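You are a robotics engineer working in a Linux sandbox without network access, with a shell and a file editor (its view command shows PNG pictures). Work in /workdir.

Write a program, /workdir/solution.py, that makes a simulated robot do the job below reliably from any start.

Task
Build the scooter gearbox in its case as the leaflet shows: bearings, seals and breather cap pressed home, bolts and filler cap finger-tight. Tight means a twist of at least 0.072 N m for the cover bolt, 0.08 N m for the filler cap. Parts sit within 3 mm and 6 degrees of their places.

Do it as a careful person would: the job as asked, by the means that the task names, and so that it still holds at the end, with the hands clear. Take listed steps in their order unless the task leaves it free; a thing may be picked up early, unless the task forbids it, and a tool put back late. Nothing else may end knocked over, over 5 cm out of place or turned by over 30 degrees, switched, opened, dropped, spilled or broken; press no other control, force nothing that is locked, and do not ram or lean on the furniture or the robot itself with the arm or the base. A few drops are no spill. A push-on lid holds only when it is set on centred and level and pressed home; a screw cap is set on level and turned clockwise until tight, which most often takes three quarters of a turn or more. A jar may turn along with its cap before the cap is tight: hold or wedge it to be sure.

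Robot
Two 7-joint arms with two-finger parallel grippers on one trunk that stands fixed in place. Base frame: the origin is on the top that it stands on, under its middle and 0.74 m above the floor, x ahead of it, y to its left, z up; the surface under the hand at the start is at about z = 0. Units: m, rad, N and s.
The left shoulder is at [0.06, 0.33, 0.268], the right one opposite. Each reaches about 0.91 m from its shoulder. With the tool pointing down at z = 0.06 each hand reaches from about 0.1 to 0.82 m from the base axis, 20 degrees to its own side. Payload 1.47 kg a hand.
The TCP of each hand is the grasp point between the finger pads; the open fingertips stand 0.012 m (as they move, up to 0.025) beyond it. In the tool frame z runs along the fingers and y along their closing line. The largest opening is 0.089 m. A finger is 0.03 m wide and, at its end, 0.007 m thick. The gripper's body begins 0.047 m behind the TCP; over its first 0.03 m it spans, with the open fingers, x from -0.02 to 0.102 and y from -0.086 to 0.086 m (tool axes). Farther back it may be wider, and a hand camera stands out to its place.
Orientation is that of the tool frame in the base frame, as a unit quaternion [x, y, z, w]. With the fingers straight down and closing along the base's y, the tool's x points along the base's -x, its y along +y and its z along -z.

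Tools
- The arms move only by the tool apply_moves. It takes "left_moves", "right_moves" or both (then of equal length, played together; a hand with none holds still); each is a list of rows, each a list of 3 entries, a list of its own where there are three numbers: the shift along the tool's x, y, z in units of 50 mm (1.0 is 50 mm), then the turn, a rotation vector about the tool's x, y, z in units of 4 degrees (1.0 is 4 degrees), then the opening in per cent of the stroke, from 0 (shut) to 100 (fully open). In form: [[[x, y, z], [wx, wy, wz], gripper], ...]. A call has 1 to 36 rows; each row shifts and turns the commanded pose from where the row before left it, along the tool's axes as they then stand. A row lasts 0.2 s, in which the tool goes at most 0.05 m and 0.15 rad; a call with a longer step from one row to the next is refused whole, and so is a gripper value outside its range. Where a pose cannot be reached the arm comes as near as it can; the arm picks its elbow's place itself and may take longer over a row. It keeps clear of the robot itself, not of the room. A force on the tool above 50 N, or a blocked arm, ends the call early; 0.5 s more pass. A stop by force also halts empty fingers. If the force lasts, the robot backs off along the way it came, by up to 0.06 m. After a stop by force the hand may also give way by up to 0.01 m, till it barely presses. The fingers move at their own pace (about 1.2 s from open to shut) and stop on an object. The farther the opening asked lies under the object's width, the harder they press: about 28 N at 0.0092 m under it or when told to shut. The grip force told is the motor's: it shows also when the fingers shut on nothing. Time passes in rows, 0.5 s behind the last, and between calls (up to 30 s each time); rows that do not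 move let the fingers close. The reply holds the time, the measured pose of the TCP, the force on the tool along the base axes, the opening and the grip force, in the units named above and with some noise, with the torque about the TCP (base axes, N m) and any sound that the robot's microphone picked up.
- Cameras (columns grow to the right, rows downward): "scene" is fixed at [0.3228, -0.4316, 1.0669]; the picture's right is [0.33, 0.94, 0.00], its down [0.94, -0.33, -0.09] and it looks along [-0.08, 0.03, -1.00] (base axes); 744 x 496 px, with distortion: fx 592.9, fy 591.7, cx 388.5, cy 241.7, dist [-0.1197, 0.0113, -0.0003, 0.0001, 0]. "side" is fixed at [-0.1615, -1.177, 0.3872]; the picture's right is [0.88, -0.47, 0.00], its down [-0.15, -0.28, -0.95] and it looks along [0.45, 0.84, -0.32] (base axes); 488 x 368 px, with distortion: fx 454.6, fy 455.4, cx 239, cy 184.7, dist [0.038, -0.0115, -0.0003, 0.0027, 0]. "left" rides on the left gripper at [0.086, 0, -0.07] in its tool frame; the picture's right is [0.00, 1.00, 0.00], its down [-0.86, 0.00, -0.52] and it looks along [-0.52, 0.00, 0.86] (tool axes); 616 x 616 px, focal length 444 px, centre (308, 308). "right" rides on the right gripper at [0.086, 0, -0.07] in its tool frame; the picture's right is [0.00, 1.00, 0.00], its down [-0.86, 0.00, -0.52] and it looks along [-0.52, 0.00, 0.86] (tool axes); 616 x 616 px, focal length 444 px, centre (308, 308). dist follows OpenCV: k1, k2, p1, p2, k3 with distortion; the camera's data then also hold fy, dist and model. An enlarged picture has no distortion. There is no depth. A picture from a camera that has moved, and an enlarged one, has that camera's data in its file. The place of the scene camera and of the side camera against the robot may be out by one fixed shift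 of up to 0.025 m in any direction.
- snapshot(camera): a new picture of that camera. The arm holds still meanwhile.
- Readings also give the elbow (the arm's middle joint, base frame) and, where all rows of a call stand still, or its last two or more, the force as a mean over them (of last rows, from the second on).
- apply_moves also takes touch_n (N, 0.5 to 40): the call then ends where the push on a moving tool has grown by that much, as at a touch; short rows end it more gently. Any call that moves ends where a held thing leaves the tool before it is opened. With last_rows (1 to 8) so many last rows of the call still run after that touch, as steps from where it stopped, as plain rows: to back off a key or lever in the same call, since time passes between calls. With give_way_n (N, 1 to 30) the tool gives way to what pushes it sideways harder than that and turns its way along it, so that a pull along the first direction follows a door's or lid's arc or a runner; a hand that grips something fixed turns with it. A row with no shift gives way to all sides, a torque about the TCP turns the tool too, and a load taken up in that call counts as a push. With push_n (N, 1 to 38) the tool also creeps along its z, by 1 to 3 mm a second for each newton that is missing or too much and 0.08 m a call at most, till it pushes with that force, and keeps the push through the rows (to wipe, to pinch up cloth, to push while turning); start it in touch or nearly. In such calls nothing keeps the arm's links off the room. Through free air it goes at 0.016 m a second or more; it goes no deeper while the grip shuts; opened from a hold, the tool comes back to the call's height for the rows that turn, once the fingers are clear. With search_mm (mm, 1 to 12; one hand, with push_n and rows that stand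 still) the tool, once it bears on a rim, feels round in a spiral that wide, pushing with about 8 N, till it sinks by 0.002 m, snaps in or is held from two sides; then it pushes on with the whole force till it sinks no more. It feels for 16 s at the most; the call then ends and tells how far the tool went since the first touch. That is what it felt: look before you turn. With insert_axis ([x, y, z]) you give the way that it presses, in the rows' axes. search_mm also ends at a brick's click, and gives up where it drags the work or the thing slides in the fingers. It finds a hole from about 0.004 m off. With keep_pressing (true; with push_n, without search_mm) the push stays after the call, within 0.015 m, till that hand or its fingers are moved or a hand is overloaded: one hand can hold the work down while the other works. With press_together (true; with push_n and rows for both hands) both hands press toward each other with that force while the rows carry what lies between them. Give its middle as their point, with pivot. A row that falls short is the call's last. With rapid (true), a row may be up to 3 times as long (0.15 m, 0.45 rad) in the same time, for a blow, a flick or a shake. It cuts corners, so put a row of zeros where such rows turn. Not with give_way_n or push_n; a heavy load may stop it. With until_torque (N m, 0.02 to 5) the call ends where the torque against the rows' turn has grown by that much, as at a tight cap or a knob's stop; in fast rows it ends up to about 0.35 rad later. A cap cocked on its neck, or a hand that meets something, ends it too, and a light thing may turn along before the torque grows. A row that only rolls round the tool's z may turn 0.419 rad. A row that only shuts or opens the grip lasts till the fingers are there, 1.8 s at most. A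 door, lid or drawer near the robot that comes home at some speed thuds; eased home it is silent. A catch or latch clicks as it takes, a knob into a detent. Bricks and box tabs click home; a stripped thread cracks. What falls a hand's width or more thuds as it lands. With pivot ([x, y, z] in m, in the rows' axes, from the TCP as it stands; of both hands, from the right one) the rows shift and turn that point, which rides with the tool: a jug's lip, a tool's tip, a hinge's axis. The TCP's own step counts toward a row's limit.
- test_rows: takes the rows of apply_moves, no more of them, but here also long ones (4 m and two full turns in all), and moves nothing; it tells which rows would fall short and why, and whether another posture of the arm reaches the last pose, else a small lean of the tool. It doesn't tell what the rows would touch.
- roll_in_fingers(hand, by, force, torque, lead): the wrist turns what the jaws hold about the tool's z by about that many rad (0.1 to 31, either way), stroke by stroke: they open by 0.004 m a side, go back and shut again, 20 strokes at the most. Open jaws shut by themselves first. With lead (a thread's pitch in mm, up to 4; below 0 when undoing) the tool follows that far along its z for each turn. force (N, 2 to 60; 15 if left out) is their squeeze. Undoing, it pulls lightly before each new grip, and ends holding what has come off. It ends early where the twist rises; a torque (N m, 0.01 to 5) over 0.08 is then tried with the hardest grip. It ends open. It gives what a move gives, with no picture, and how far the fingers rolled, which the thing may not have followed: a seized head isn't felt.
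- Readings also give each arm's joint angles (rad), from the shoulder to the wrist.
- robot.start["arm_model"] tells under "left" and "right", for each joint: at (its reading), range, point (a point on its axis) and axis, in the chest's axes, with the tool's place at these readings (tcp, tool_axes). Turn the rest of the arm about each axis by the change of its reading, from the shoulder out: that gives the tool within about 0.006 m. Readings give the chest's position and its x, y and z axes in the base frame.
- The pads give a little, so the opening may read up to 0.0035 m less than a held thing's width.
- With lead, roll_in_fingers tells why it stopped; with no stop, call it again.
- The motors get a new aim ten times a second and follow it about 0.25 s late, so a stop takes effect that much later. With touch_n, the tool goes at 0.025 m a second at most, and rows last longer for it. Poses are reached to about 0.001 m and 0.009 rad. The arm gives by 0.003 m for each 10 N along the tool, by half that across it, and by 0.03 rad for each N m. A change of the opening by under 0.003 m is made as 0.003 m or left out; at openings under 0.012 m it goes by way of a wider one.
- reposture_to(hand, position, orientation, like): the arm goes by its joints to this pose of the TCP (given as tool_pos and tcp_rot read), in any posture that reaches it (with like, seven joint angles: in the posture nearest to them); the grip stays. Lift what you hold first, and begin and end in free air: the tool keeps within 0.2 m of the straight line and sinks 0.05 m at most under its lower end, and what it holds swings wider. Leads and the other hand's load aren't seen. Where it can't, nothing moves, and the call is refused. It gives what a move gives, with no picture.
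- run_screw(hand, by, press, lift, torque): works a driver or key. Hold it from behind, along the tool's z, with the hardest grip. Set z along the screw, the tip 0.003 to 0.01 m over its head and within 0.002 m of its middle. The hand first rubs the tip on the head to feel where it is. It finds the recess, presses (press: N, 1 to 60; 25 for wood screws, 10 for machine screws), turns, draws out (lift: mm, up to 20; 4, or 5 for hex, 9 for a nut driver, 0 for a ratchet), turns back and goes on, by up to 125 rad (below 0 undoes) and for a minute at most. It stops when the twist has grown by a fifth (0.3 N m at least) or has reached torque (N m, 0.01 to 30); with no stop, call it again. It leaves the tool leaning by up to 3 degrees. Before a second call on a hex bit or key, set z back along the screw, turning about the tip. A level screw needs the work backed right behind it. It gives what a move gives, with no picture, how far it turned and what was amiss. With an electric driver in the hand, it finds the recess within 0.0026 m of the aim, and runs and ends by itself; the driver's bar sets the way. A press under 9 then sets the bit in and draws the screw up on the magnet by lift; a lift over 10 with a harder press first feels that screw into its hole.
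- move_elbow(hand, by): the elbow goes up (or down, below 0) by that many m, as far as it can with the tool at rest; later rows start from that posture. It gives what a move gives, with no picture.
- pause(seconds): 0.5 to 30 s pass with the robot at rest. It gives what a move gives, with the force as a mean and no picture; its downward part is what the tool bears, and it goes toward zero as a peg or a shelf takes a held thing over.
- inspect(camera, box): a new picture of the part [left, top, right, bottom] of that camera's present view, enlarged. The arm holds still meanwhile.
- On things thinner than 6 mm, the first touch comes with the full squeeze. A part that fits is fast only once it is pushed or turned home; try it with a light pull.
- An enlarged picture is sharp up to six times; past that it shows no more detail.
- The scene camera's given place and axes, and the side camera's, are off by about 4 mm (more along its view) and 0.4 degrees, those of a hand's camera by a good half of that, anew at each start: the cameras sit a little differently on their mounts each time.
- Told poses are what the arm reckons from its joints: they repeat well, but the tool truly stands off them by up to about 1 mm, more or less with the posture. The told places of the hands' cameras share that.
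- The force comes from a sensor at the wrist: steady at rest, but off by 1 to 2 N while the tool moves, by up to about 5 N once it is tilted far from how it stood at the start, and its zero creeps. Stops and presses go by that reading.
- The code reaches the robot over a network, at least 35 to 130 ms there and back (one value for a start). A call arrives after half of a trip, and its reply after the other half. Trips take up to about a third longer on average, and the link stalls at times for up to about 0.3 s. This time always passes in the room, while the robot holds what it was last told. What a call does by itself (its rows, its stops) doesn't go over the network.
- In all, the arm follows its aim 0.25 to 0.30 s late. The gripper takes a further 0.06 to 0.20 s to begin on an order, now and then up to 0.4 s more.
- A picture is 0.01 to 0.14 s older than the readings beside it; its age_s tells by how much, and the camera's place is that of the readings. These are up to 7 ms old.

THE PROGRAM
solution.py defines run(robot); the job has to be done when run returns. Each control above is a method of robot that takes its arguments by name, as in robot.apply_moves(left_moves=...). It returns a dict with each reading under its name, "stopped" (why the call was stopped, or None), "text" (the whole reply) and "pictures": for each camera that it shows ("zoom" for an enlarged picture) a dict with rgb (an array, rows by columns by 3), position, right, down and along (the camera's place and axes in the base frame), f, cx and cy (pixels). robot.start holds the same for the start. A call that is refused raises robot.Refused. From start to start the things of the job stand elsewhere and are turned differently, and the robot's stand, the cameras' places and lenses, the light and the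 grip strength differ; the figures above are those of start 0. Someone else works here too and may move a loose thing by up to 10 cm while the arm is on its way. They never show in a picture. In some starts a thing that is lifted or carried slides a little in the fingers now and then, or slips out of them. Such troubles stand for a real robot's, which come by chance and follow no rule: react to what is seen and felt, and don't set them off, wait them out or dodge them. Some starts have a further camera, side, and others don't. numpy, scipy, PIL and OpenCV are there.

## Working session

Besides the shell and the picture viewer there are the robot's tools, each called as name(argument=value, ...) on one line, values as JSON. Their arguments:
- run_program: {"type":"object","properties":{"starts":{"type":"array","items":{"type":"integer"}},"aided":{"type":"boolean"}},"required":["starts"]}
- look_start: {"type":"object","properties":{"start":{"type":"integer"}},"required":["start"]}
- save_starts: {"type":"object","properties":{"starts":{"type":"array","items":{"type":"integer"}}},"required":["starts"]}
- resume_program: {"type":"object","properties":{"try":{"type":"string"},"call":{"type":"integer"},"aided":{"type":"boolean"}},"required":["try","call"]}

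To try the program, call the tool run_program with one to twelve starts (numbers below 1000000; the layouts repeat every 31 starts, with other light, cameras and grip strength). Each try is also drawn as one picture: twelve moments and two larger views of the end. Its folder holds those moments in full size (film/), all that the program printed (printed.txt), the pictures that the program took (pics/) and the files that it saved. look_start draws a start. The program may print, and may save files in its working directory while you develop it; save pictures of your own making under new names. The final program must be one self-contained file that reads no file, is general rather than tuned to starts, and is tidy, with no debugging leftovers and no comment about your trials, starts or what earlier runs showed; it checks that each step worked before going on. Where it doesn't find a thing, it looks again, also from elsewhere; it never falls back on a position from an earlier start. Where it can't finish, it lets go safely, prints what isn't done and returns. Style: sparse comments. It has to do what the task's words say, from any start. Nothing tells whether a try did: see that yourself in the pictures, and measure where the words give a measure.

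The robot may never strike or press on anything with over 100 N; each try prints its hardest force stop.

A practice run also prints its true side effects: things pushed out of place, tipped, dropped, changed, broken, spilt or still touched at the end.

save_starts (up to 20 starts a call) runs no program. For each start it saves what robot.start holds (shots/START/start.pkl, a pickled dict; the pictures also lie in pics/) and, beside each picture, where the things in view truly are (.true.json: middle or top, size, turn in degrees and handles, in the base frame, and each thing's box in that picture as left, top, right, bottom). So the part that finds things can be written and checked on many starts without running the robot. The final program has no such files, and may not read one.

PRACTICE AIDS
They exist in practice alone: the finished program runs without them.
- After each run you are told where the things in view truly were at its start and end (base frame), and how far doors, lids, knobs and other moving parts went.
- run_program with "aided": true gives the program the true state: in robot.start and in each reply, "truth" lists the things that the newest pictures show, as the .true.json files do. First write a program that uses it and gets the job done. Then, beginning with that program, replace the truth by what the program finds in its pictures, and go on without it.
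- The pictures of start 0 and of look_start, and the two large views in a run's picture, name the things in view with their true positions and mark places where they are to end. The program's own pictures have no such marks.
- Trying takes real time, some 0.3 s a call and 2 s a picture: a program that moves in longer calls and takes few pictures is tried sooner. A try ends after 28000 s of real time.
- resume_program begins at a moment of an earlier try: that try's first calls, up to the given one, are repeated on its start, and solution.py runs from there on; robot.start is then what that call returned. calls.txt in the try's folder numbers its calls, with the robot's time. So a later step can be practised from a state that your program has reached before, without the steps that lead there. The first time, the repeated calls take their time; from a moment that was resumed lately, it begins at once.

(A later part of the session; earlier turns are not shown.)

```bash
cd /workdir && cat runs/037_start0/reach.txt
```

```text
b=60 wr=-2.6 turn=13 q7=-2.8 | z210: 125 the arm m-11 | z150: 130 the arm m-6 | z90: 120 the arm m-16 | z30: 115 the arm m-21
b=60 wr=-2.2 turn=-12 q7=-2.3 | z210: 125 the arm m-11 | z150: 130 the arm m-6 | z90: 120 the arm m-16 | z30: 115 the arm m-21
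b=60 wr=-1.7 turn=-37 q7=-1.9 | z210: 120 the arm m-32 | z150: 115 the arm m-37 | z90: 115 the arm m-37 | z30: 115 the arm m-37
b=60 wr=-1.3 turn=-62 q7=-1.5 | z210: 135 the arm m-21 | z150: 120 the arm m-36 | z90: 135 the arm m-21 | z30: 145 the arm m-11
b=60 wr=-0.9 turn=-87 q7=-1.1 | z210: 160 the arm m8 | z150: 145 the arm m-7 | z90: 145 the arm m-7 | z30: 155 the arm m3
b=60 wr=-0.4 turn=-112 q7=-0.6 | z210: 140 the arm m-14 | z150: 130 the arm m-24 | z90: 135 the arm m-19 | z30: 135 the arm m-19
b=60 wr=0.0 turn=-137 q7=-0.2 | z210: 120 the arm m-51 | z150: 120 the arm m-51 | z90: 120 the arm m-51 | z30: 120 the arm m-51
b=60 wr=0.4 turn=-162 q7=0.2 | z210: 165 the arm m-28 | z150: 160 the arm m-33 | z90: 160 the arm m-33 | z30: 165 the arm m-28
b=60 wr=0.9 turn=173 q7=0.7 | z210: 175 the arm m-11 | z150: 170 the arm m-16 | z90: 170 the arm m-16 | z30: 170 the arm m-16
b=60 wr=1.3 turn=148 q7=1.3 | z210: 135 the arm m-58 | z150: 135 the arm m-58 | z90: 140 the arm m-54 | z30: 140 the arm m-54
b=60 wr=1.7 turn=123 q7=1.5 | z210: 130 the arm m-28 | z150: 125 the arm m-33 | z90: 125 the arm m-33 | z30: 140 the arm m-18
b=60 wr=2.2 turn=98 q7=2.0 | z210: 160 the arm m6 | z150: 145 the arm m-8 | z90: 145 the arm m-8 | z30: 155 the arm m2
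b=60 wr=2.6 turn=73 q7=2.4 | z210: 145 the arm m-10 | z150: 140 the arm m-15 | z90: 140 the arm m-15 | z30: 145 the arm m-10
b=-70 wr=-2.6 turn=13 q7=-2.7 | z210: 125 the arm m-11 | z150: 130 the arm m-6 | z90: 120 the arm m-16 | z30: 120 the arm m-16
b=-70 wr=-2.2 turn=-12 q7=-2.3 | z210: 125 the arm m-11 | z150: 130 the arm m-6 | z90: 120 the arm m-16 | z30: 120 the arm m-16
b=-70 wr=-1.7 turn=-37 q7=-1.9 | z210: 120 the arm m-32 | z150: 115 the arm m-37 | z90: 115 the arm m-37 | z30: 115 the arm m-37
b=-70 wr=-1.3 turn=-62 q7=-1.4 | z210: 135 the arm m-21 | z150: 120 the arm m-36 | z90: 125 the arm m-31 | z30: 125 the arm m-31
b=-70 wr=-0.9 turn=-87 q7=-1.0 | z210: 160 the arm m8 | z150: 145 the arm m-7 | z90: 150 the arm m-2 | z30: 150 the arm m-2
b=-70 wr=-0.4 turn=-112 q7=-0.6 | z210: 140 the arm m-14 | z150: 135 the arm m-19 | z90: 145 the arm m-9 | z30: 145 the arm m-9
b=-70 wr=0.0 turn=-137 q7=-0.2 | z210: 120 the arm m-51 | z150: 120 the arm m-51 | z90: 115 the arm m-54 | z30: 120 the arm m-51
b=-70 wr=0.4 turn=-162 q7=0.3 | z210: 165 the arm m-28 | z150: 160 the arm m-33 | z90: 155 the arm m-38 | z30: 165 the arm m-28
b=-70 wr=0.9 turn=173 q7=0.7 | z210: 175 the arm m-11 | z150: 170 the arm m-16 | z90: 170 the arm m-16 | z30: 175 the arm m-11
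b=-70 wr=1.3 turn=148 q7=1.1 | z210: 135 the arm m-58 | z150: 140 the arm m-54 | z90: 145 the arm m-49 | z30: 150 the arm m-44
b=-70 wr=1.7 turn=123 q7=1.6 | z210: 130 the arm m-28 | z150: 125 the arm m-33 | z90: 115 the arm m-43 | z30: 125 the arm m-33
b=-70 wr=2.2 turn=98 q7=2.0 | z210: 160 the arm m6 | z150: 145 the arm m-8 | z90: 150 the arm m-3 | z30: 150 the arm m-3
b=-70 wr=2.6 turn=73 q7=2.4 | z210: 145 the arm m-10 | z150: 140 the arm m-15 | z90: 150 the arm m-5 | z30: 150 the arm m-5
```

```bash
cd /workdir && ls && wc -l src/*.py && ls dev && ls runs 2>/dev/null | tail -5
```

```text
dev
pics
runs
shots
solution.py
src
src_old
start0
   79 src/a_head.py
  207 src/b_parts.py
  333 src/c_vision.py
  276 src/d_hand.py
  245 src/e_bench.py
  575 src/f_job.py
  119 src/z_dev.py
 1834 total
base0.py
build.py
case_fit.pkl
dropdata.py
drops.py
drops2.py
fake.py
full.py
g1.py
g2.py
g3.py
g4.py
geo.py
m1.py
m10.py
m2.py
m3.py
m4.py
m5.py
m6.py
m7.py
m8.py
m9.py
mont.py
off.py
rect.py
seat.sh
show.sh
sub.py
t1.py
t10.py
t11.py
t12.py
t13.py
t14.py
t15.py
t16.py
t17.py
t18.py
t19.py
t2.py
t3.py
t4.py
t5.py
t6.py
t7.py
t8.py
t9.py
tru.py
x_reach.py
035_start515
035_start516
035_start517
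036_start0
037_start0
```

```bash
cd /workdir && cat src/a_head.py src/b_parts.py src/c_vision.py
```

```text
"""Builds the scooter gearbox with the right hand, in the order of the leaflet.

Lengths are in mm and angles in rad. Poses are 4 x 4 matrices in the robot's base frame.
"""
from contextlib import suppress
from dataclasses import dataclass, replace
from functools import cache, cached_property, partial
from itertools import combinations, permutations, product

import cv2
import numpy as np
from scipy import ndimage
from scipy.optimize import least_squares
from scipy.spatial.distance import cdist
from scipy.spatial.transform import Rotation

DEG = np.pi / 180


class Trouble(Exception):
    """A step did not work this time."""


class GiveUp(Exception):
    """The job cannot go on."""


# Poses

def pose(xyz=(0, 0, 0), turn=(0, 0, 0)):
    matrix = np.eye(4)
    matrix[:3, :3] = Rotation.from_rotvec(turn).as_matrix()
    matrix[:3, 3] = xyz
    return matrix


def level(x, y, z, yaw=0.0):
    return pose((x, y, z), (0, 0, yaw))


def upright(x, y, z, yaw, pitch=0.0):
    """Tool pose with the fingers down; the camera looks towards the bearing yaw."""
    return level(x, y, z, yaw) @ pose(turn=(0, np.pi - pitch, 0))


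def carry(matrix, points):
    return np.asarray(points, float) @ matrix[:3, :3].T + matrix[:3, 3]


def inverse(matrix):
    return np.linalg.inv(matrix)


def turn_of(matrix):
    return Rotation.from_matrix(matrix[:3, :3]).as_rotvec()


def yaw_of(matrix):
    return np.arctan2(-matrix[0, 1], matrix[1, 1])


def tilt_of(matrix):
    return np.arccos(np.clip(matrix[2, 2], -1, 1))


def apart(a, b, lever):
    """How far two poses differ, with their turn measured at the end of a lever."""
    change = inverse(a) @ b
    return float(np.linalg.norm([*change[:3, 3], *(lever * turn_of(change))]))


def wrap(angle, period=2 * np.pi):
    return (angle + period / 2) % period - period / 2


def distance(a, b):
    return float(np.hypot(a[0] - b[0], a[1] - b[1]))


# Shapes. An edge point is x, y, z, its outward normal, and the side from which it shows (0: any, 1: near, -1: far).

def circle(radius, z, x=0.0, y=0.0, side=0):
    angles = np.linspace(0, 2 * np.pi, int(np.clip(5 * radius, 24, 80)), endpoint=False)
    c, s = np.cos(angles), np.sin(angles)
    return np.c_[x + radius * c, y + radius * s, z + 0 * c, c, s, side + 0 * c]


def rings(z, *radii):
    return np.vstack([circle(radius, z) for radius in radii])


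def moved(edges, by):
    return np.c_[carry(by, edges[:, :3]), edges[:, 3:5] @ by[:2, :2].T, edges[:, 5]]


def repeated(edges, count):
    return np.vstack([moved(edges, level(0, 0, 0, 2 * np.pi * i / count)) for i in range(count)])


def straight(x, y_from, y_to, z):
    return np.linspace((x, y_from, z, 1, 0, 0), (x, y_to, z, 1, 0, 0), 8)


def within(profile, points, depth):
    """Which points lie that deep in a turned body."""
    radii, heights = np.transpose(profile)
    return np.hypot(points[..., 0], points[..., 1]) < np.interp(-points[..., 2], -heights, radii, 0, 0) - depth


def silhouette(profile, eye):
    """The edges of a turned body that show from a point in its own frame; those along its axis have no normal."""
    edges = [circle(*corner) for corner in profile]
    for (radius, top), (_, foot) in zip(profile, profile[1:]):
        if top - foot > 3 and np.hypot(*eye[:2]) > 2 * radius:
            for side in (1, -1):
                angle = np.arctan2(eye[1], eye[0]) + side * np.arccos(radius / np.hypot(*eye[:2]))
                ends = [(radius * np.cos(angle), radius * np.sin(angle), z, 0, 0, 0) for z in (top - 0.5, foot + 0.5)]
                edges.append(np.linspace(*ends, int(1.5 * (top - foot))))
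    edges = np.vstack(edges)
    steps = np.geomspace(1, 4 * max(profile)[0], 16)[:, None] * eye / np.linalg.norm(eye)
    return edges[~within(profile, edges[:, None, :3] + steps, 0.2).any(1)]


# The case, its gasket and its cover share one plan, with x towards the output shaft.
INPUT, COUNTER, OUTPUT = (-57.8, 0.0), (-7.6, 0.0), (46.6, 0.0)
BOLT_HOLES = ((-87.55, -35.33), (87.55, 45.47), (87.55, -45.47), (-87.55, 35.33))
DOWEL_HOLES = ((-17.87, 58.3), (44.5, -61.25))
NIPPLE, FILLER_HOLE = (6.35, 34.13), (8.4, -34.14)
CAVITY = ((INPUT, 33.05), (COUNTER, 46.1), (OUTPUT, 48.05))
WALL, LUG = 6.15, 11.13


def beyond_cavity(points):
    angles = np.linspace(0, 2 * np.pi, 180, endpoint=False)
    normals = np.c_[np.cos(angles), np.sin(angles)]
    support = np.max([normals @ centre + radius for centre, radius in CAVITY], 0)
    return (np.asarray(points)[..., :2] @ normals.T - support).max(-1)


def contour(grown, z):
    """The cavity's outline, grown outwards."""
    corners = np.vstack([circle(radius + grown, 0, *centre)[:, :2] for centre, radius in CAVITY])
    hull = cv2.convexHull(corners.astype(np.float32))[:, 0].astype(float)
    loop = np.vstack([hull, hull[:1]])
    run = np.r_[0, np.cumsum(np.linalg.norm(np.diff(loop, axis=0), axis=1))]
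    at = np.arange(0, run[-1], 2.5)
    x, y = (np.interp(at, run, loop[:, i]) for i in (0, 1))
    normal = np.c_[np.roll(y, -1) - np.roll(y, 1), np.roll(x, 1) - np.roll(x, -1)]
    return np.c_[x, y, z + 0 * x, normal / np.linalg.norm(normal, axis=1, keepdims=True), 0 * x]


def flange(z, bolt_radius, dowel_radius, hollow):
    outer = contour(WALL, z)
    edges = [contour(0, z)] if hollow else []
    for centre in BOLT_HOLES + DOWEL_HOLES:
        lug = circle(LUG, z, *centre)
        outer = outer[np.linalg.norm(outer[:, :2] - centre, axis=1) > LUG + 1]
        edges += [lug[beyond_cavity(lug) > WALL + 1],
                  circle(bolt_radius if centre in BOLT_HOLES else dowel_radius, z, *centre)]
    return np.vstack(edges + [outer])


# Tints as log(red / green) and log(green / blue) with their spreads, then brightness against the surroundings.
TINTS = {
    "table": (0.24, 0.26, 0.10, 0.20, 0.0, 9.0),
    "wood": (0.23, 0.35, 0.13, 0.20, 0.0, 9.0),
    "grey": (0.04, 0.02, 0.12, 0.18, 0.0, 9.0),
    "steel": (0.07, 0.05, 0.15, 0.2, 0.0, 9.0),
    "bright": (0.04, 0.03, 0.13, 0.20, 0.9, 9.0),
    "dark": (0.03, 0.0, 0.12, 0.18, 0.0, 0.95),
    "hole": (0.17, 0.14, 0.18, 0.24, 0.0, 1.0),
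    "blue": (-0.32, -0.42, 0.25, 0.25, 0.0, 9.0),
    "red": (0.78, 0.10, 0.22, 0.15, 0.0, 9.0),
    "brown": (0.47, 0.17, 0.12, 0.13, 0.0, 9.0),
    "orange": (0.57, 0.64, 0.20, 0.36, 0.0, 9.0),
    "yellow": (0.18, 0.64, 0.16, 0.20, 0.0, 9.0),
    "green": (-0.34, 0.27, 0.20, 0.20, 0.0, 9.0),
}


@dataclass(frozen=True, eq=False)
class Kind:
    """A kind of part; its frame lies in the middle of its top face.

    It is searched for by its rims and by the tints at its probes, and measured by its edges, which repeat
    with the period. It lies raised above the table if it comes on a stand. The search ignores finer detail.
    When it has fallen it is known by its profile (radius, z) and its skin, tilted by up to topple degrees.
    """
    name: str
    height: float
    radius: float
    rims: np.ndarray
    probes: tuple
    edges: np.ndarray
    period: float = 0.0
    raised: float = 0.0
    detail: float = 0.2
    profile: tuple = ()
    skin: tuple = ()
    topple: float = 180.0

    @cached_property
    def fallen(self):
        return replace(self, probes=self.skin, edges=partial(silhouette, self.profile)) if self.profile else self

    @property
    def top(self):
        return self.height + self.raised

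    @property
    def size(self):
        return float(np.hypot(self.radius, self.height / 2))

    def middle(self, place):
        return carry(place, (0, 0, -self.height / 2))


def core(tint, radius, length):
    return (tint, np.vstack([circle(radius, z) for z in np.linspace(-0.1, -0.9, 5) * length])),


def ring_part(name, height, radius, radii, *probes):
    probes = tuple((tint, circle(at, 0)) for tint, at in probes)
    upper = [(at, 0) for at in radii] + [(radius, radii[-1] - radius)]
    return Kind(name, height, radius, rings(0, *radii), (*probes, ("table", circle(radius + 5, -height / 2))),
                rings(0, *radii), profile=(*upper, *((at, -height - z) for at, z in upper[::-1])), skin=probes, topple=90)


def shaft(name, height, radius, steps, *profile):
    probes = (("bright", circle(3.0, 0)), ("grey", circle(radius - 2, 24 - height, side=1)),
              ("wood", circle(17, 10 - height, side=1)))
    edges = np.vstack([circle(*profile[0])] + [circle(*profile[step], side=1) for step in steps])
    return Kind(name, height, radius, circle(*profile[0]), probes, edges, raised=6, profile=profile,
                skin=core("steel", 4, height))


def gear(name, height, radius, hub, recess, hole, raised, *profile):
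    probes = (("grey", circle(hub[-1] - 2.5, 0)), ("grey", circle(recess[0] + 2, recess[1])))
    edges = np.vstack([rings(0, *hub), repeated(circle(*hole), 6)])
    return Kind(name, height, radius, np.vstack([rings(0, *hub), circle(*recess)]), probes, edges, 60 * DEG, raised,
                profile=(*((at, 0) for at in hub), *profile), skin=probes, topple=45)


def flange_part(name, height, holes, hollow, tint, raised=0.0, more=np.zeros((0, 6))):
    edges = flange(0, *holes, hollow)
    return Kind(name, height, 105, edges, ((tint, contour(3, 0)),), np.vstack([edges, more]), 360 * DEG, raised)


LARGE_BEARING = ring_part("large bearing", 12, 20, (9.16, 11.16, 17.34, 19.06), ("dark", 14.2), ("bright", 10.2))
MEDIUM_BEARING = ring_part("medium bearing", 11, 17.5, (8.16, 10.16, 14.86, 16.58), ("blue", 12.5))
SMALL_BEARING = ring_part("small bearing", 10, 16, (6.7, 8.66, 13.38, 15.04), ("red", 11))
DOWEL = replace(ring_part("dowel", 18, 6, (3.94, 5.14), ("bright", 4.6), ("hole", 1.5)), skin=core("steel", 4.6, 18))
OUTPUT_SEAL = ring_part("output seal", 9, 16, (8.6, 15.24), ("dark", 10.2), ("dark", 13.5))
INPUT_SEAL = ring_part("input seal", 9, 13, (7.76, 12.12), ("brown", 10))
BREATHER = replace(ring_part("breather cap", 15, 7.5, (5.5,), ("dark", 1.5), ("dark", 4.6)),
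                   rims=np.vstack([circle(5.5, 0), circle(7.5, -2)]),
                   edges=np.vstack([circle(5.5, 0), circle(7.5, -2), circle(7.5, -15, side=1)]),
                   profile=((5.5, 0), (7.5, -2), (7.5, -15), (4.3, -15)), skin=core("dark", 5, 15), topple=180)
FLUTE = np.array([(12.52, 0, 0, 1, 0, 0), (11.13, 1.96, 0, 0.985, 0.174, 0),
                  (11.85, 1.13, 0, 0.62, 0.78, 0), (11.85, -1.13, 0, 0.62, -0.78, 0)])
FILLER = replace(ring_part("filler cap", 21, 12.5, (11.9,), ("orange", 3), ("orange", 9)),
                 edges=repeated(FLUTE, 18), period=20 * DEG, detail=0.9, skin=core("orange", 4, 21), topple=180,
                 profile=((12.3, 0), (12.3, -13.5), (5.7, -13.5), (5.7, -20.5)))
OUTPUT_SHAFT = shaft("output shaft", 92, 12, (4, 5, 6), (6.22, 0), (8.3, -2), (8.3, -48), (9.73, -50), (9.73, -68.85),
                     (11.97, -68.85), (11.97, -83.7), (7.3, -83.7), (7.3, -91.5))
INPUT_SHAFT = shaft("input shaft", 82, 10.5, (2,), (5.54, 0), (7.35, -1.8), (7.35, -57), (10.5, -57), (10.5, -73.6),
                    (4.8, -73.6), (4.8, -81.5))
COUNTERSHAFT = gear("countershaft", 52, 39, (5.52,), (31.9, -31), (4.95, -33.45, 21.97), 6, (7.35, -1.8), (7.35, -13),
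                    (14, -13), (14, -31), (31.9, -31), (38, -31), (38, -43.5), (6.3, -43.5), (6.3, -52))
FINAL_GEAR = gear("final gear", 22, 43, (9.87, 15.02), (34.85, -10), (5.93, -12.55, 24.95), 0, (15.02, -10),
                  (34.85, -10), (42, -10), (42, -22))
WASHER = Kind("thrust washer", 2, 13, rings(0, 7.7, 13), (("yellow", circle(10.3, 0)), ("hole", circle(3, 0))),
              rings(0, 7.7, 13), raised=14, profile=((7.7, 0), (13, 0), (13, -2)), skin=(("yellow", circle(10.3, 0)),),
              topple=60)
RAILS = repeated(np.vstack([straight(x, side * 13, side * 19, -2) for x in (7, 11.2) for side in (1, -1)]), 2)
BOLT = Kind("bolt", 36, 8.5, circle(6.8, 0), (("yellow", circle(4, 0)), ("yellow", circle(7, -9))),
            np.vstack([repeated(straight(6.07, -2.6, 2.6, 0), 6), circle(8.47, -9.34, side=1),
                       circle(8.47, -10.26, side=1), circle(3.8, -33.6, side=1)]), 60 * DEG,
            profile=((6.5, 0), (6.5, -9.3), (8.47, -9.8), (3.9, -10.3), (3.9, -35)), skin=core("yellow", 2, 36))
CASE = flange_part("case", 63.7, (4.0, 5.97), True, "grey")
GASKET = flange_part("gasket", 1.2, (4.57, 6.37), True, "green", 12)
COVER = flange_part("cover", 6, (4.4, 6.2), False, "grey", more=np.vstack(
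    [circle(radius, 12, *centre) for centre, radii in ((INPUT, (13.17, 18.1)), (OUTPUT, (16.19, 21.12)))
     for radius in radii] + [circle(6.08, 3, *FILLER_HOLE)]))


# Vision

LENS = np.array([86.0, 0.0, -70.0])
LENS_AXES = np.array([[0, -0.8546, -0.5193], [1, 0, 0], [0, -0.5193, 0.8546]])
FOCAL, PIXELS = 444.0, 616


def sample(image, uv):
    uv = uv.astype(np.float32)
    return cv2.remap(image, uv[..., 0], uv[..., 1], cv2.INTER_LINEAR, borderMode=cv2.BORDER_REPLICATE)


def gradients(image, blur):
    """Slopes of each colour channel as parts of the local brightness."""
    image = image.astype(np.float32)
    light = 8 * (cv2.GaussianBlur(image.mean(2), (0, 0), 3)[..., None] + 25)
    cv2.GaussianBlur(image, (0, 0), blur, dst=image)
    return cv2.Sobel(image, cv2.CV_32F, 1, 0) / light, cv2.Sobel(image, cv2.CV_32F, 0, 1) / light


def edge_directions(image, blur):
    """The doubled angle of the edge at each pixel, as a vector that is shorter where the edge is faint."""
    gx, gy = gradients(image, blur)
    xx, yy, xy = (np.einsum("ijk,ijk->ij", a, b) for a, b in ((gx, gx), (gy, gy), (gx, gy)))
    return np.dstack([xx - yy, 2 * xy]) / (np.hypot(xx - yy, 2 * xy)[..., None] + (0.0175 / blur) ** 2)


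def doubled(normals):
    x, y = normals.T
    return np.c_[x * x - y * y, 2 * x * y]


class View:
    """A picture of the hand camera. The mount, shared by all views, corrects the camera's told place."""

    def __init__(self, picture, tool, mount):
        self.rgb = np.ascontiguousarray(picture["rgb"])
        axes = np.stack([picture[k] for k in ("right", "down", "along")], 1)
        self.told = pose(1000 * np.asarray(picture["position"]), turn_of(axes))
        self.f = picture["f"]
        self.centre = np.array([picture["cx"], picture["cy"]]) - 0.5
        self.tool = tool
        self.mount = mount
        self.smooth = cv2.GaussianBlur(self.rgb, (0, 0), 0.7)

    @cached_property
    def slopes(self):
        return gradients(self.rgb, 1.0)

    @property
    def camera(self):
        return self.told @ self.mount

    def project(self, points):
        local = carry(inverse(self.camera), points)
        return self.centre + self.f * local[..., :2] / np.maximum(local[..., 2:], 1.0)

    def shows(self, uv, margin=3):
        return (uv > margin).all(-1) & (uv < np.array(self.rgb.shape[1::-1]) - 1 - margin).all(-1)

    def grain(self, point):
        """Size of a pixel at a point."""
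        return carry(inverse(self.camera), point)[2] / self.f

    def foot(self, height):
        """Where the middle of the picture meets a level plane."""
        camera = self.camera
        ray = camera[:3, :3] @ np.r_[(np.array(self.rgb.shape[1::-1]) / 2 - self.centre) / self.f, 1]
< truncated lines 355-358 >
...gents and pixels."""
        if callable(edges):
            edges = edges(carry(inverse(place), self.camera[:3, 3]))
        points = carry(place, edges[:, :3])
        outward = edges[:, 3:5] @ place[:3, :2].T
        uv = self.project(points)
        sight = self.camera[:3, 3] - points
        facing = (outward * sight).sum(1) / np.linalg.norm(sight, axis=1)
        seen = self.shows(uv) & ((edges[:, 5] == 0) | (facing * edges[:, 5] > 0.08))
        tangents = np.c_[-edges[:, 4], edges[:, 3], ~edges[:, 3:5].any(1)] @ place[:3, :3].T
        return points[seen], tangents[seen], uv[seen]

    def across(self, points, tangents):
        """The normals of edges in the picture."""
        along = self.project(points + 0.1 * tangents) - self.project(points)
        return along[:, ::-1] * (1, -1) / np.linalg.norm(along, axis=1, keepdims=True)

    def colours(self, probe, place):
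        uv = self.sighted(probe, place)[2]
        return sample(self.smooth, uv[None])[0] + 2.0 if len(uv) else np.zeros((0, 3))

    def tinted(self, kind, place):
        """How well the colours at a place suit a kind of part, from 0 to 1."""
        around = self.colours(circle(kind.radius + 5, -kind.height / 2), place)
        light = np.median(around.mean(1)) if len(around) else self.smooth.mean()
        shares = []
        for tint, probe in kind.probes:
            colours = self.colours(probe, place)
            if len(colours) < 4:
                return 0.0
            a, b, spread_a, spread_b, darkest, brightest = TINTS[tint]
            off = (np.log(colours[:, :2] / colours[:, 1:]) - (a, b)) / (spread_a, spread_b)
            lit = colours.mean(1) / light
            shares.append(np.mean((lit > darkest) * (lit < brightest) / (1 + (off ** 2).sum(1) ** 3)))
        return float(np.prod(np.clip(np.array(shares) / 0.7, 0, 1)))

    def match(self, edges, place, reach):
        """For each edge point in sight: its place, its normal in the picture, how far off the nearest edge is."""
        points, tangents, uv = self.sighted(edges, place)
        if not len(points):
            return points, uv, np.zeros(0), np.zeros(0)
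        normal = self.across(points, tangents)
        window = max(1.5, reach / self.grain(points.mean(0)))
        steps = np.arange(-np.ceil(window + 1), np.ceil(window + 1) + 0.1, 0.5)
        probes = uv[:, None] + steps[:, None] * normal[:, None]
        gx, gy = (sample(slope, probes) for slope in self.slopes)
        nx, ny = normal.T[:, :, None, None]
        across = np.linalg.norm(gx * nx + gy * ny, axis=2)
        askew = np.linalg.norm(gy * nx - gx * ny, axis=2)
        before, here, after = across[:, :-2], across[:, 1:-1], across[:, 2:]
        peak = (here > before) & (here >= after) & (here > 0.012) & (here > 2 * askew[:, 1:-1])
        merit = peak * np.sqrt(here) * np.exp(-(steps[1:-1] / window) ** 2)
        pick = np.arange(len(points)), merit.argmax(1)
        a, b, c = before[pick], here[pick], after[pick]
        offset = steps[1:-1][pick[1]] + 0.25 * (a - c) / np.minimum(a - 2 * b + c, -1e-9)
        found = merit[pick] > 0
        return points, normal, np.where(found, offset, 0), found * b / (b + 0.02)


class Plan:
    """A view redrawn on the xy plane of a frame, with the directions of its edges."""

    def __init__(self, view, frame, half, step):
        self.frame, self.step = frame, step
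        self.middle = int(half / step)
        corner = inverse(view.camera) @ self.frame_at((0, 0))
        lens = np.array([(view.f, 0, view.centre[0]), (0, view.f, view.centre[1]), (0, 0, 1)])
        warp = partial(cv2.warpPerspective, M=lens @ corner[:3, (0, 1, 3)] * (step, step, 1),
                       dsize=(2 * self.middle + 1,) * 2, flags=cv2.WARP_INVERSE_MAP | cv2.INTER_LINEAR)
        self.valid = warp(np.pad(np.ones(np.subtract(view.rgb.shape[:2], 8), np.uint8), 4))
        coarse = step / view.grain(frame[:3, 3])
        source = cv2.GaussianBlur(view.rgb, (0, 0), coarse / 2) if coarse > 1.3 else view.rgb
        self.directions = edge_directions(warp(source, borderMode=cv2.BORDER_REPLICATE), 0.7) * self.valid[..., None]

    def response(self, edges):
        """How well the edges fit, from 0 to 1, with their origin at each cell."""
        cells = edges[:, :2] / self.step
        half = int(abs(cells).max()) + 2
        kernel = np.zeros((2 * half + 1, 2 * half + 1, 2), np.float32)
        column, row = (np.round(cells).astype(int) + half).T
        np.add.at(kernel, (row, column), doubled(edges[:, 3:5]) / len(edges))
        return sum(cv2.filter2D(self.directions[..., i].copy(), -1, kernel[..., i].copy(), borderType=cv2.BORDER_CONSTANT)
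                   for i in (0, 1))

    def agreement(self, edges):
        """How well edges given in the plan's frame fit, from 0 to 1."""
        column, row = np.clip(np.round(edges[:, :2] / self.step).astype(int) + self.middle, 0, 2 * self.middle).T
        fits = self.directions[row, column] * doubled(edges[:, 3:5])
        return float(fits.sum() / max(self.valid[row, column].sum(), 0.6 * len(edges)))

    def peaks(self, score, least, apart, count):
        tops = (score > least) & (score == ndimage.maximum_filter(score, 2 * int(apart / self.step) + 1))
        cells = np.argwhere(tops)[np.argsort(-score[tops])[:count]]
        return [(float(score[tuple(cell)]), tuple(cell)) for cell in cells]

    def frame_at(self, cell):
        return self.frame @ level((cell[1] - self.middle) * self.step, (cell[0] - self.middle) * self.step, 0)


def best_turn(view, edges, place, period):
    """Turns a pose about its axis to where the edges fit best; gives how well they do, and the pose."""
    count = int(period * np.linalg.norm(edges[:, :2], axis=1).max()) + 3
    places = [place @ level(0, 0, 0, period * i / count) for i in range(count)]
    return max(((float(np.mean([0, *view.match(edges, turned, 0.7)[3]])), turned) for turned in places),
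               key=lambda entry: entry[0])


def search_round(view, kind, centre, half):
    """Likely poses of a round part whose top lies on the xy plane of the frame centre."""
    step = max(0.7 * view.grain(centre[:3, 3]), half / 350, kind.detail)
    heights = np.unique(kind.rims[:, 2])
    plans = [Plan(view, centre @ level(0, 0, z), half + kind.radius, step) for z in heights]
    scores = np.mean([plan.response(kind.rims[kind.rims[:, 2] == z]) for plan, z in zip(plans, heights)], 0)
    return [(score, plans[-1].frame_at(cell)) for score, cell in plans[-1].peaks(scores, 0.3, min(half / 10, 4), 80)]


def search_flange(view, kind, centre, half):
    """Likely poses of the case, gasket or cover, from pairs of holes."""
    plan = Plan(view, centre, half + kind.radius, 0.7)
    lugs = np.max([plan.response(circle(radius, 0)) for radius in (4.2, 6.1)], 0) + plan.response(circle(LUG, 0))
    found = [(cell[1] - plan.middle + 1j * (cell[0] - plan.middle)) * plan.step for _, cell in plan.peaks(lugs, 0.7, 8, 20)]
    holes = [complex(*hole) for hole in BOLT_HOLES + DOWEL_HOLES]
    guesses = []
    for (p, q), (a, b) in product(combinations(found, 2), permutations(holes, 2)):
        if abs(abs(q - p) / abs(b - a) - 1) < 0.04:
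            yaw = np.angle((q - p) / (b - a))
            origin = (p + q - (a + b) * np.exp(1j * yaw)) / 2
            guesses.append(centre @ level(origin.real, origin.imag, 0, yaw))
    guesses.sort(key=lambda guess: -plan.agreement(moved(kind.rims, inverse(centre) @ guess)))
    fitted = [fit([view], kind.edges, guess, (3, 3, 4, 0.01, 0.01, 0.03), (3, 1.5)) for guess in guesses[:2]]
    return [(share, place) for place, share in fitted]


def search(view, kind, centre=None, half=190):
    """The poses at which a part shows in a view, by shape and tint, with scores from 0 to 1, the best first."""
    centre = level(*view.foot(kind.top)) if centre is None else centre
    guesses = (search_flange if kind.period > np.pi else search_round)(view, kind, centre, half)
    if 30 * DEG < kind.period < np.pi:
        guesses = [best_turn(view, kind.edges, place, kind.period) for _, place in guesses if view.tinted(kind, place) > 0.4]
    scored = [(score * view.tinted(kind, place), place) for score, place in guesses]
    return sorted((entry for entry in scored if entry[0] > 0.3), key=lambda entry: -entry[0])


def cast(view, edges, place, frame):
    """A thing's edges as they show on the xy plane of a frame."""
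    points, tangents, _ = view.sighted(edges, place)
    eye = carry(inverse(frame), view.camera[:3, 3])
    rays = carry(inverse(frame), [points, points + 0.1 * tangents]) - eye
    here, there = eye - rays * eye[2] / rays[..., 2:]
    along = (there - here)[:, :2] / np.linalg.norm(there - here, axis=1, keepdims=True)
    return np.c_[here, along[:, 1], -along[:, 0]]


def search_fallen(view, kind, centre, half):
    """Likely poses, with scores, of a part of any attitude whose middle lies about on the xy plane of a frame."""
    if not kind.profile:
        return search_flange(view, kind, centre, half)
    plan = Plan(view, centre, half + kind.size, max(kind.size / 20, 0.8 * view.grain(centre[:3, 3])))
    found = []
    for tilt in np.arange(0, kind.topple + 1, 15) * DEG:
        for bearing in np.linspace(0, 2 * np.pi, int(min(40, 4 * kind.height + 8) * np.sin(tilt)) + 1, endpoint=False):
            attitude = level(0, 0, 0, bearing) @ pose(turn=(0, tilt, 0)) @ pose((0, 0, kind.height / 2))
            edges = cast(view, kind.edges, centre @ attitude, centre)
            if len(edges) > 20:
                peaks = plan.peaks(plan.response(edges), 0.3, kind.size / 2, 4)
                found += [((score - 0.25) * len(edges) ** 0.5, plan.frame_at(cell) @ attitude) for score, cell in peaks]
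    return [(score * view.tinted(kind, place), place) for score, place in found]


def leading(scored, count, alike):
    """The best of some scored poses, without those that are like a better one."""
    places = []
    for score, place in sorted(scored, key=lambda entry: -entry[0]):
        if score > 0 and len(places) < count and not any(alike(place, other) for other in places):
            places.append(place)
    return places


def settle(views, kind, guesses):
    """Fits poses of any attitude to the views; gives them with how well they suit the worst view, the best first."""
    reaches = np.geomspace(max(2.5, kind.size / 18), 0.35, 4)
    places = [fit(views, kind.edges, guess, (6, 6, 6, 0.15, 0.15, 0.03), reaches)[0] for guess in guesses]
    scores = [min(view.tinted(kind, place) ** 0.5 * np.mean([0, *view.match(kind.edges, place, 0.3)[3]]) for view in views)
              for place in places]
    return sorted(zip(scores, places), key=lambda entry: -entry[0])


def along_sight(first, second, kind, place):
    """Moves a pose along the first view's line of sight to where it suits the second view best."""
    sight = kind.middle(place) - first.camera[:3, 3]
    return max((pose(sight * share) @ place for share in np.linspace(-0.07, 0.07, 21)),
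               key=lambda slid: np.mean([0, *second.match(kind.edges, slid, 0.8)[3]]))


def measure(view, kind, centre, half, spread):
    """The pose of a part that is expected near centre, by shape alone, and the share of its edges that show."""
    guesses = [place for _, place in (search_flange if kind.period > np.pi else search_round)(view, kind, centre, half)[:4]]
    if 0 < kind.period < np.pi:
        guesses = [best_turn(view, kind.edges, place, kind.period)[1] for place in guesses]
    return max((fit([view], kind.edges, guess, spread) for guess in guesses + [centre]), key=lambda entry: entry[1])


def search_about(view, kind, place, pivot, spread):
    """Likely poses of a part that has shifted along and turned about the axes of a pivot by up to about spread."""
    points, tangents, _ = view.sighted(kind.edges, place)
    few = slice(None, None, len(points) // 250 + 1)
    expected = doubled(view.across(points[few], tangents[few]))
    arms = carry(inverse(pivot), points[few])
    random = np.random.default_rng(0)
    best = np.zeros((12, 6))
    for scale, blur in ((1, 1), (0.4, 0.8), (0.2, 0.55), (0.08, 0.35)):
        field = edge_directions(view.rgb, max(0.8, blur * max(0.35, kind.radius / 70) / view.grain(place[:3, 3])))
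        changes = best[:, None] + scale * np.asarray(spread) * random.normal(size=(len(best), 400, 6))
        changes[:, 0] = best
        scores = []
        for family in changes:
            shifted = arms @ Rotation.from_rotvec(family[:, 3:]).as_matrix().mT + family[:, None, :3]
            uv = view.project(carry(pivot, shifted))
            fits = (sample(field, uv) * expected).sum(2) * view.shows(uv)
            scores.append(fits.mean(1) - 0.003 * ((family / spread) ** 2).sum(1))
        best = changes[np.arange(len(best)), np.argmax(scores, 1)]
    order = np.argsort(-np.max(scores, 1))
    return [pivot @ pose(change[:3], change[3:]) @ inverse(pivot) @ place for change in best[order[:5]]]


def fit(views, edges, start, spread, reaches=(1.0, 0.5, 0.25), mount_spread=None):
    """Moves a thing's edges onto those in the views; gives its pose and the share of edges that were found.

    spread tells how far the pose may be from start: along, then about, the thing's own axes.
    With mount_spread the camera's mount is fitted as well; its turns are about the tool's axes.
    """
    spreads = np.r_[spread, mount_spread if mount_spread is not None else []]
    mount = views[0].mount
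    first_mount = mount.copy()
    change = np.zeros(len(spreads))
    place = start
    for reach in np.repeat(reaches, 3):
        rows, targets, hits = [np.diag(1 / spreads)], [-change / spreads], []
        for view in views:
            points, normal, offset, weight = view.match(edges, place, reach)
            camera = view.camera
            local = carry(inverse(camera), points)
            grain = local[:, 2] / view.f
            pull = np.c_[normal, -(normal * local[:, :2]).sum(1) / local[:, 2]]
            world = pull @ camera[:3, :3].T
            slope = np.c_[world @ start[:3, :3], np.cross(points - place[:3, 3], world) @ start[:3, :3]]
            if mount_spread is not None:
                slope = np.c_[slope, -pull, -np.cross(local, pull) @ LENS_AXES.T]
            miss = offset * grain
            noise = np.maximum(0.06, 0.5 * grain)
            trust = np.sqrt(weight / (1 + (miss / np.maximum(0.5 * reach, 0.6 * grain)) ** 2) ** 2) / noise
            rows.append(slope * trust[:, None])
            targets.append(miss * trust)
            hits.append((weight > 0) & (abs(miss) < np.maximum(0.15, 0.9 * grain)))
        change += np.linalg.lstsq(np.vstack(rows), np.concatenate(targets), rcond=None)[0]
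        place = start @ pose(change[:3], change[3:6])
        if mount_spread is not None:
            mount[:] = first_mount @ pose(change[6:9], change[9:] @ LENS_AXES)
    hits = np.concatenate(hits)
    return place, float(hits.sum() / max(len(hits), 20))
```

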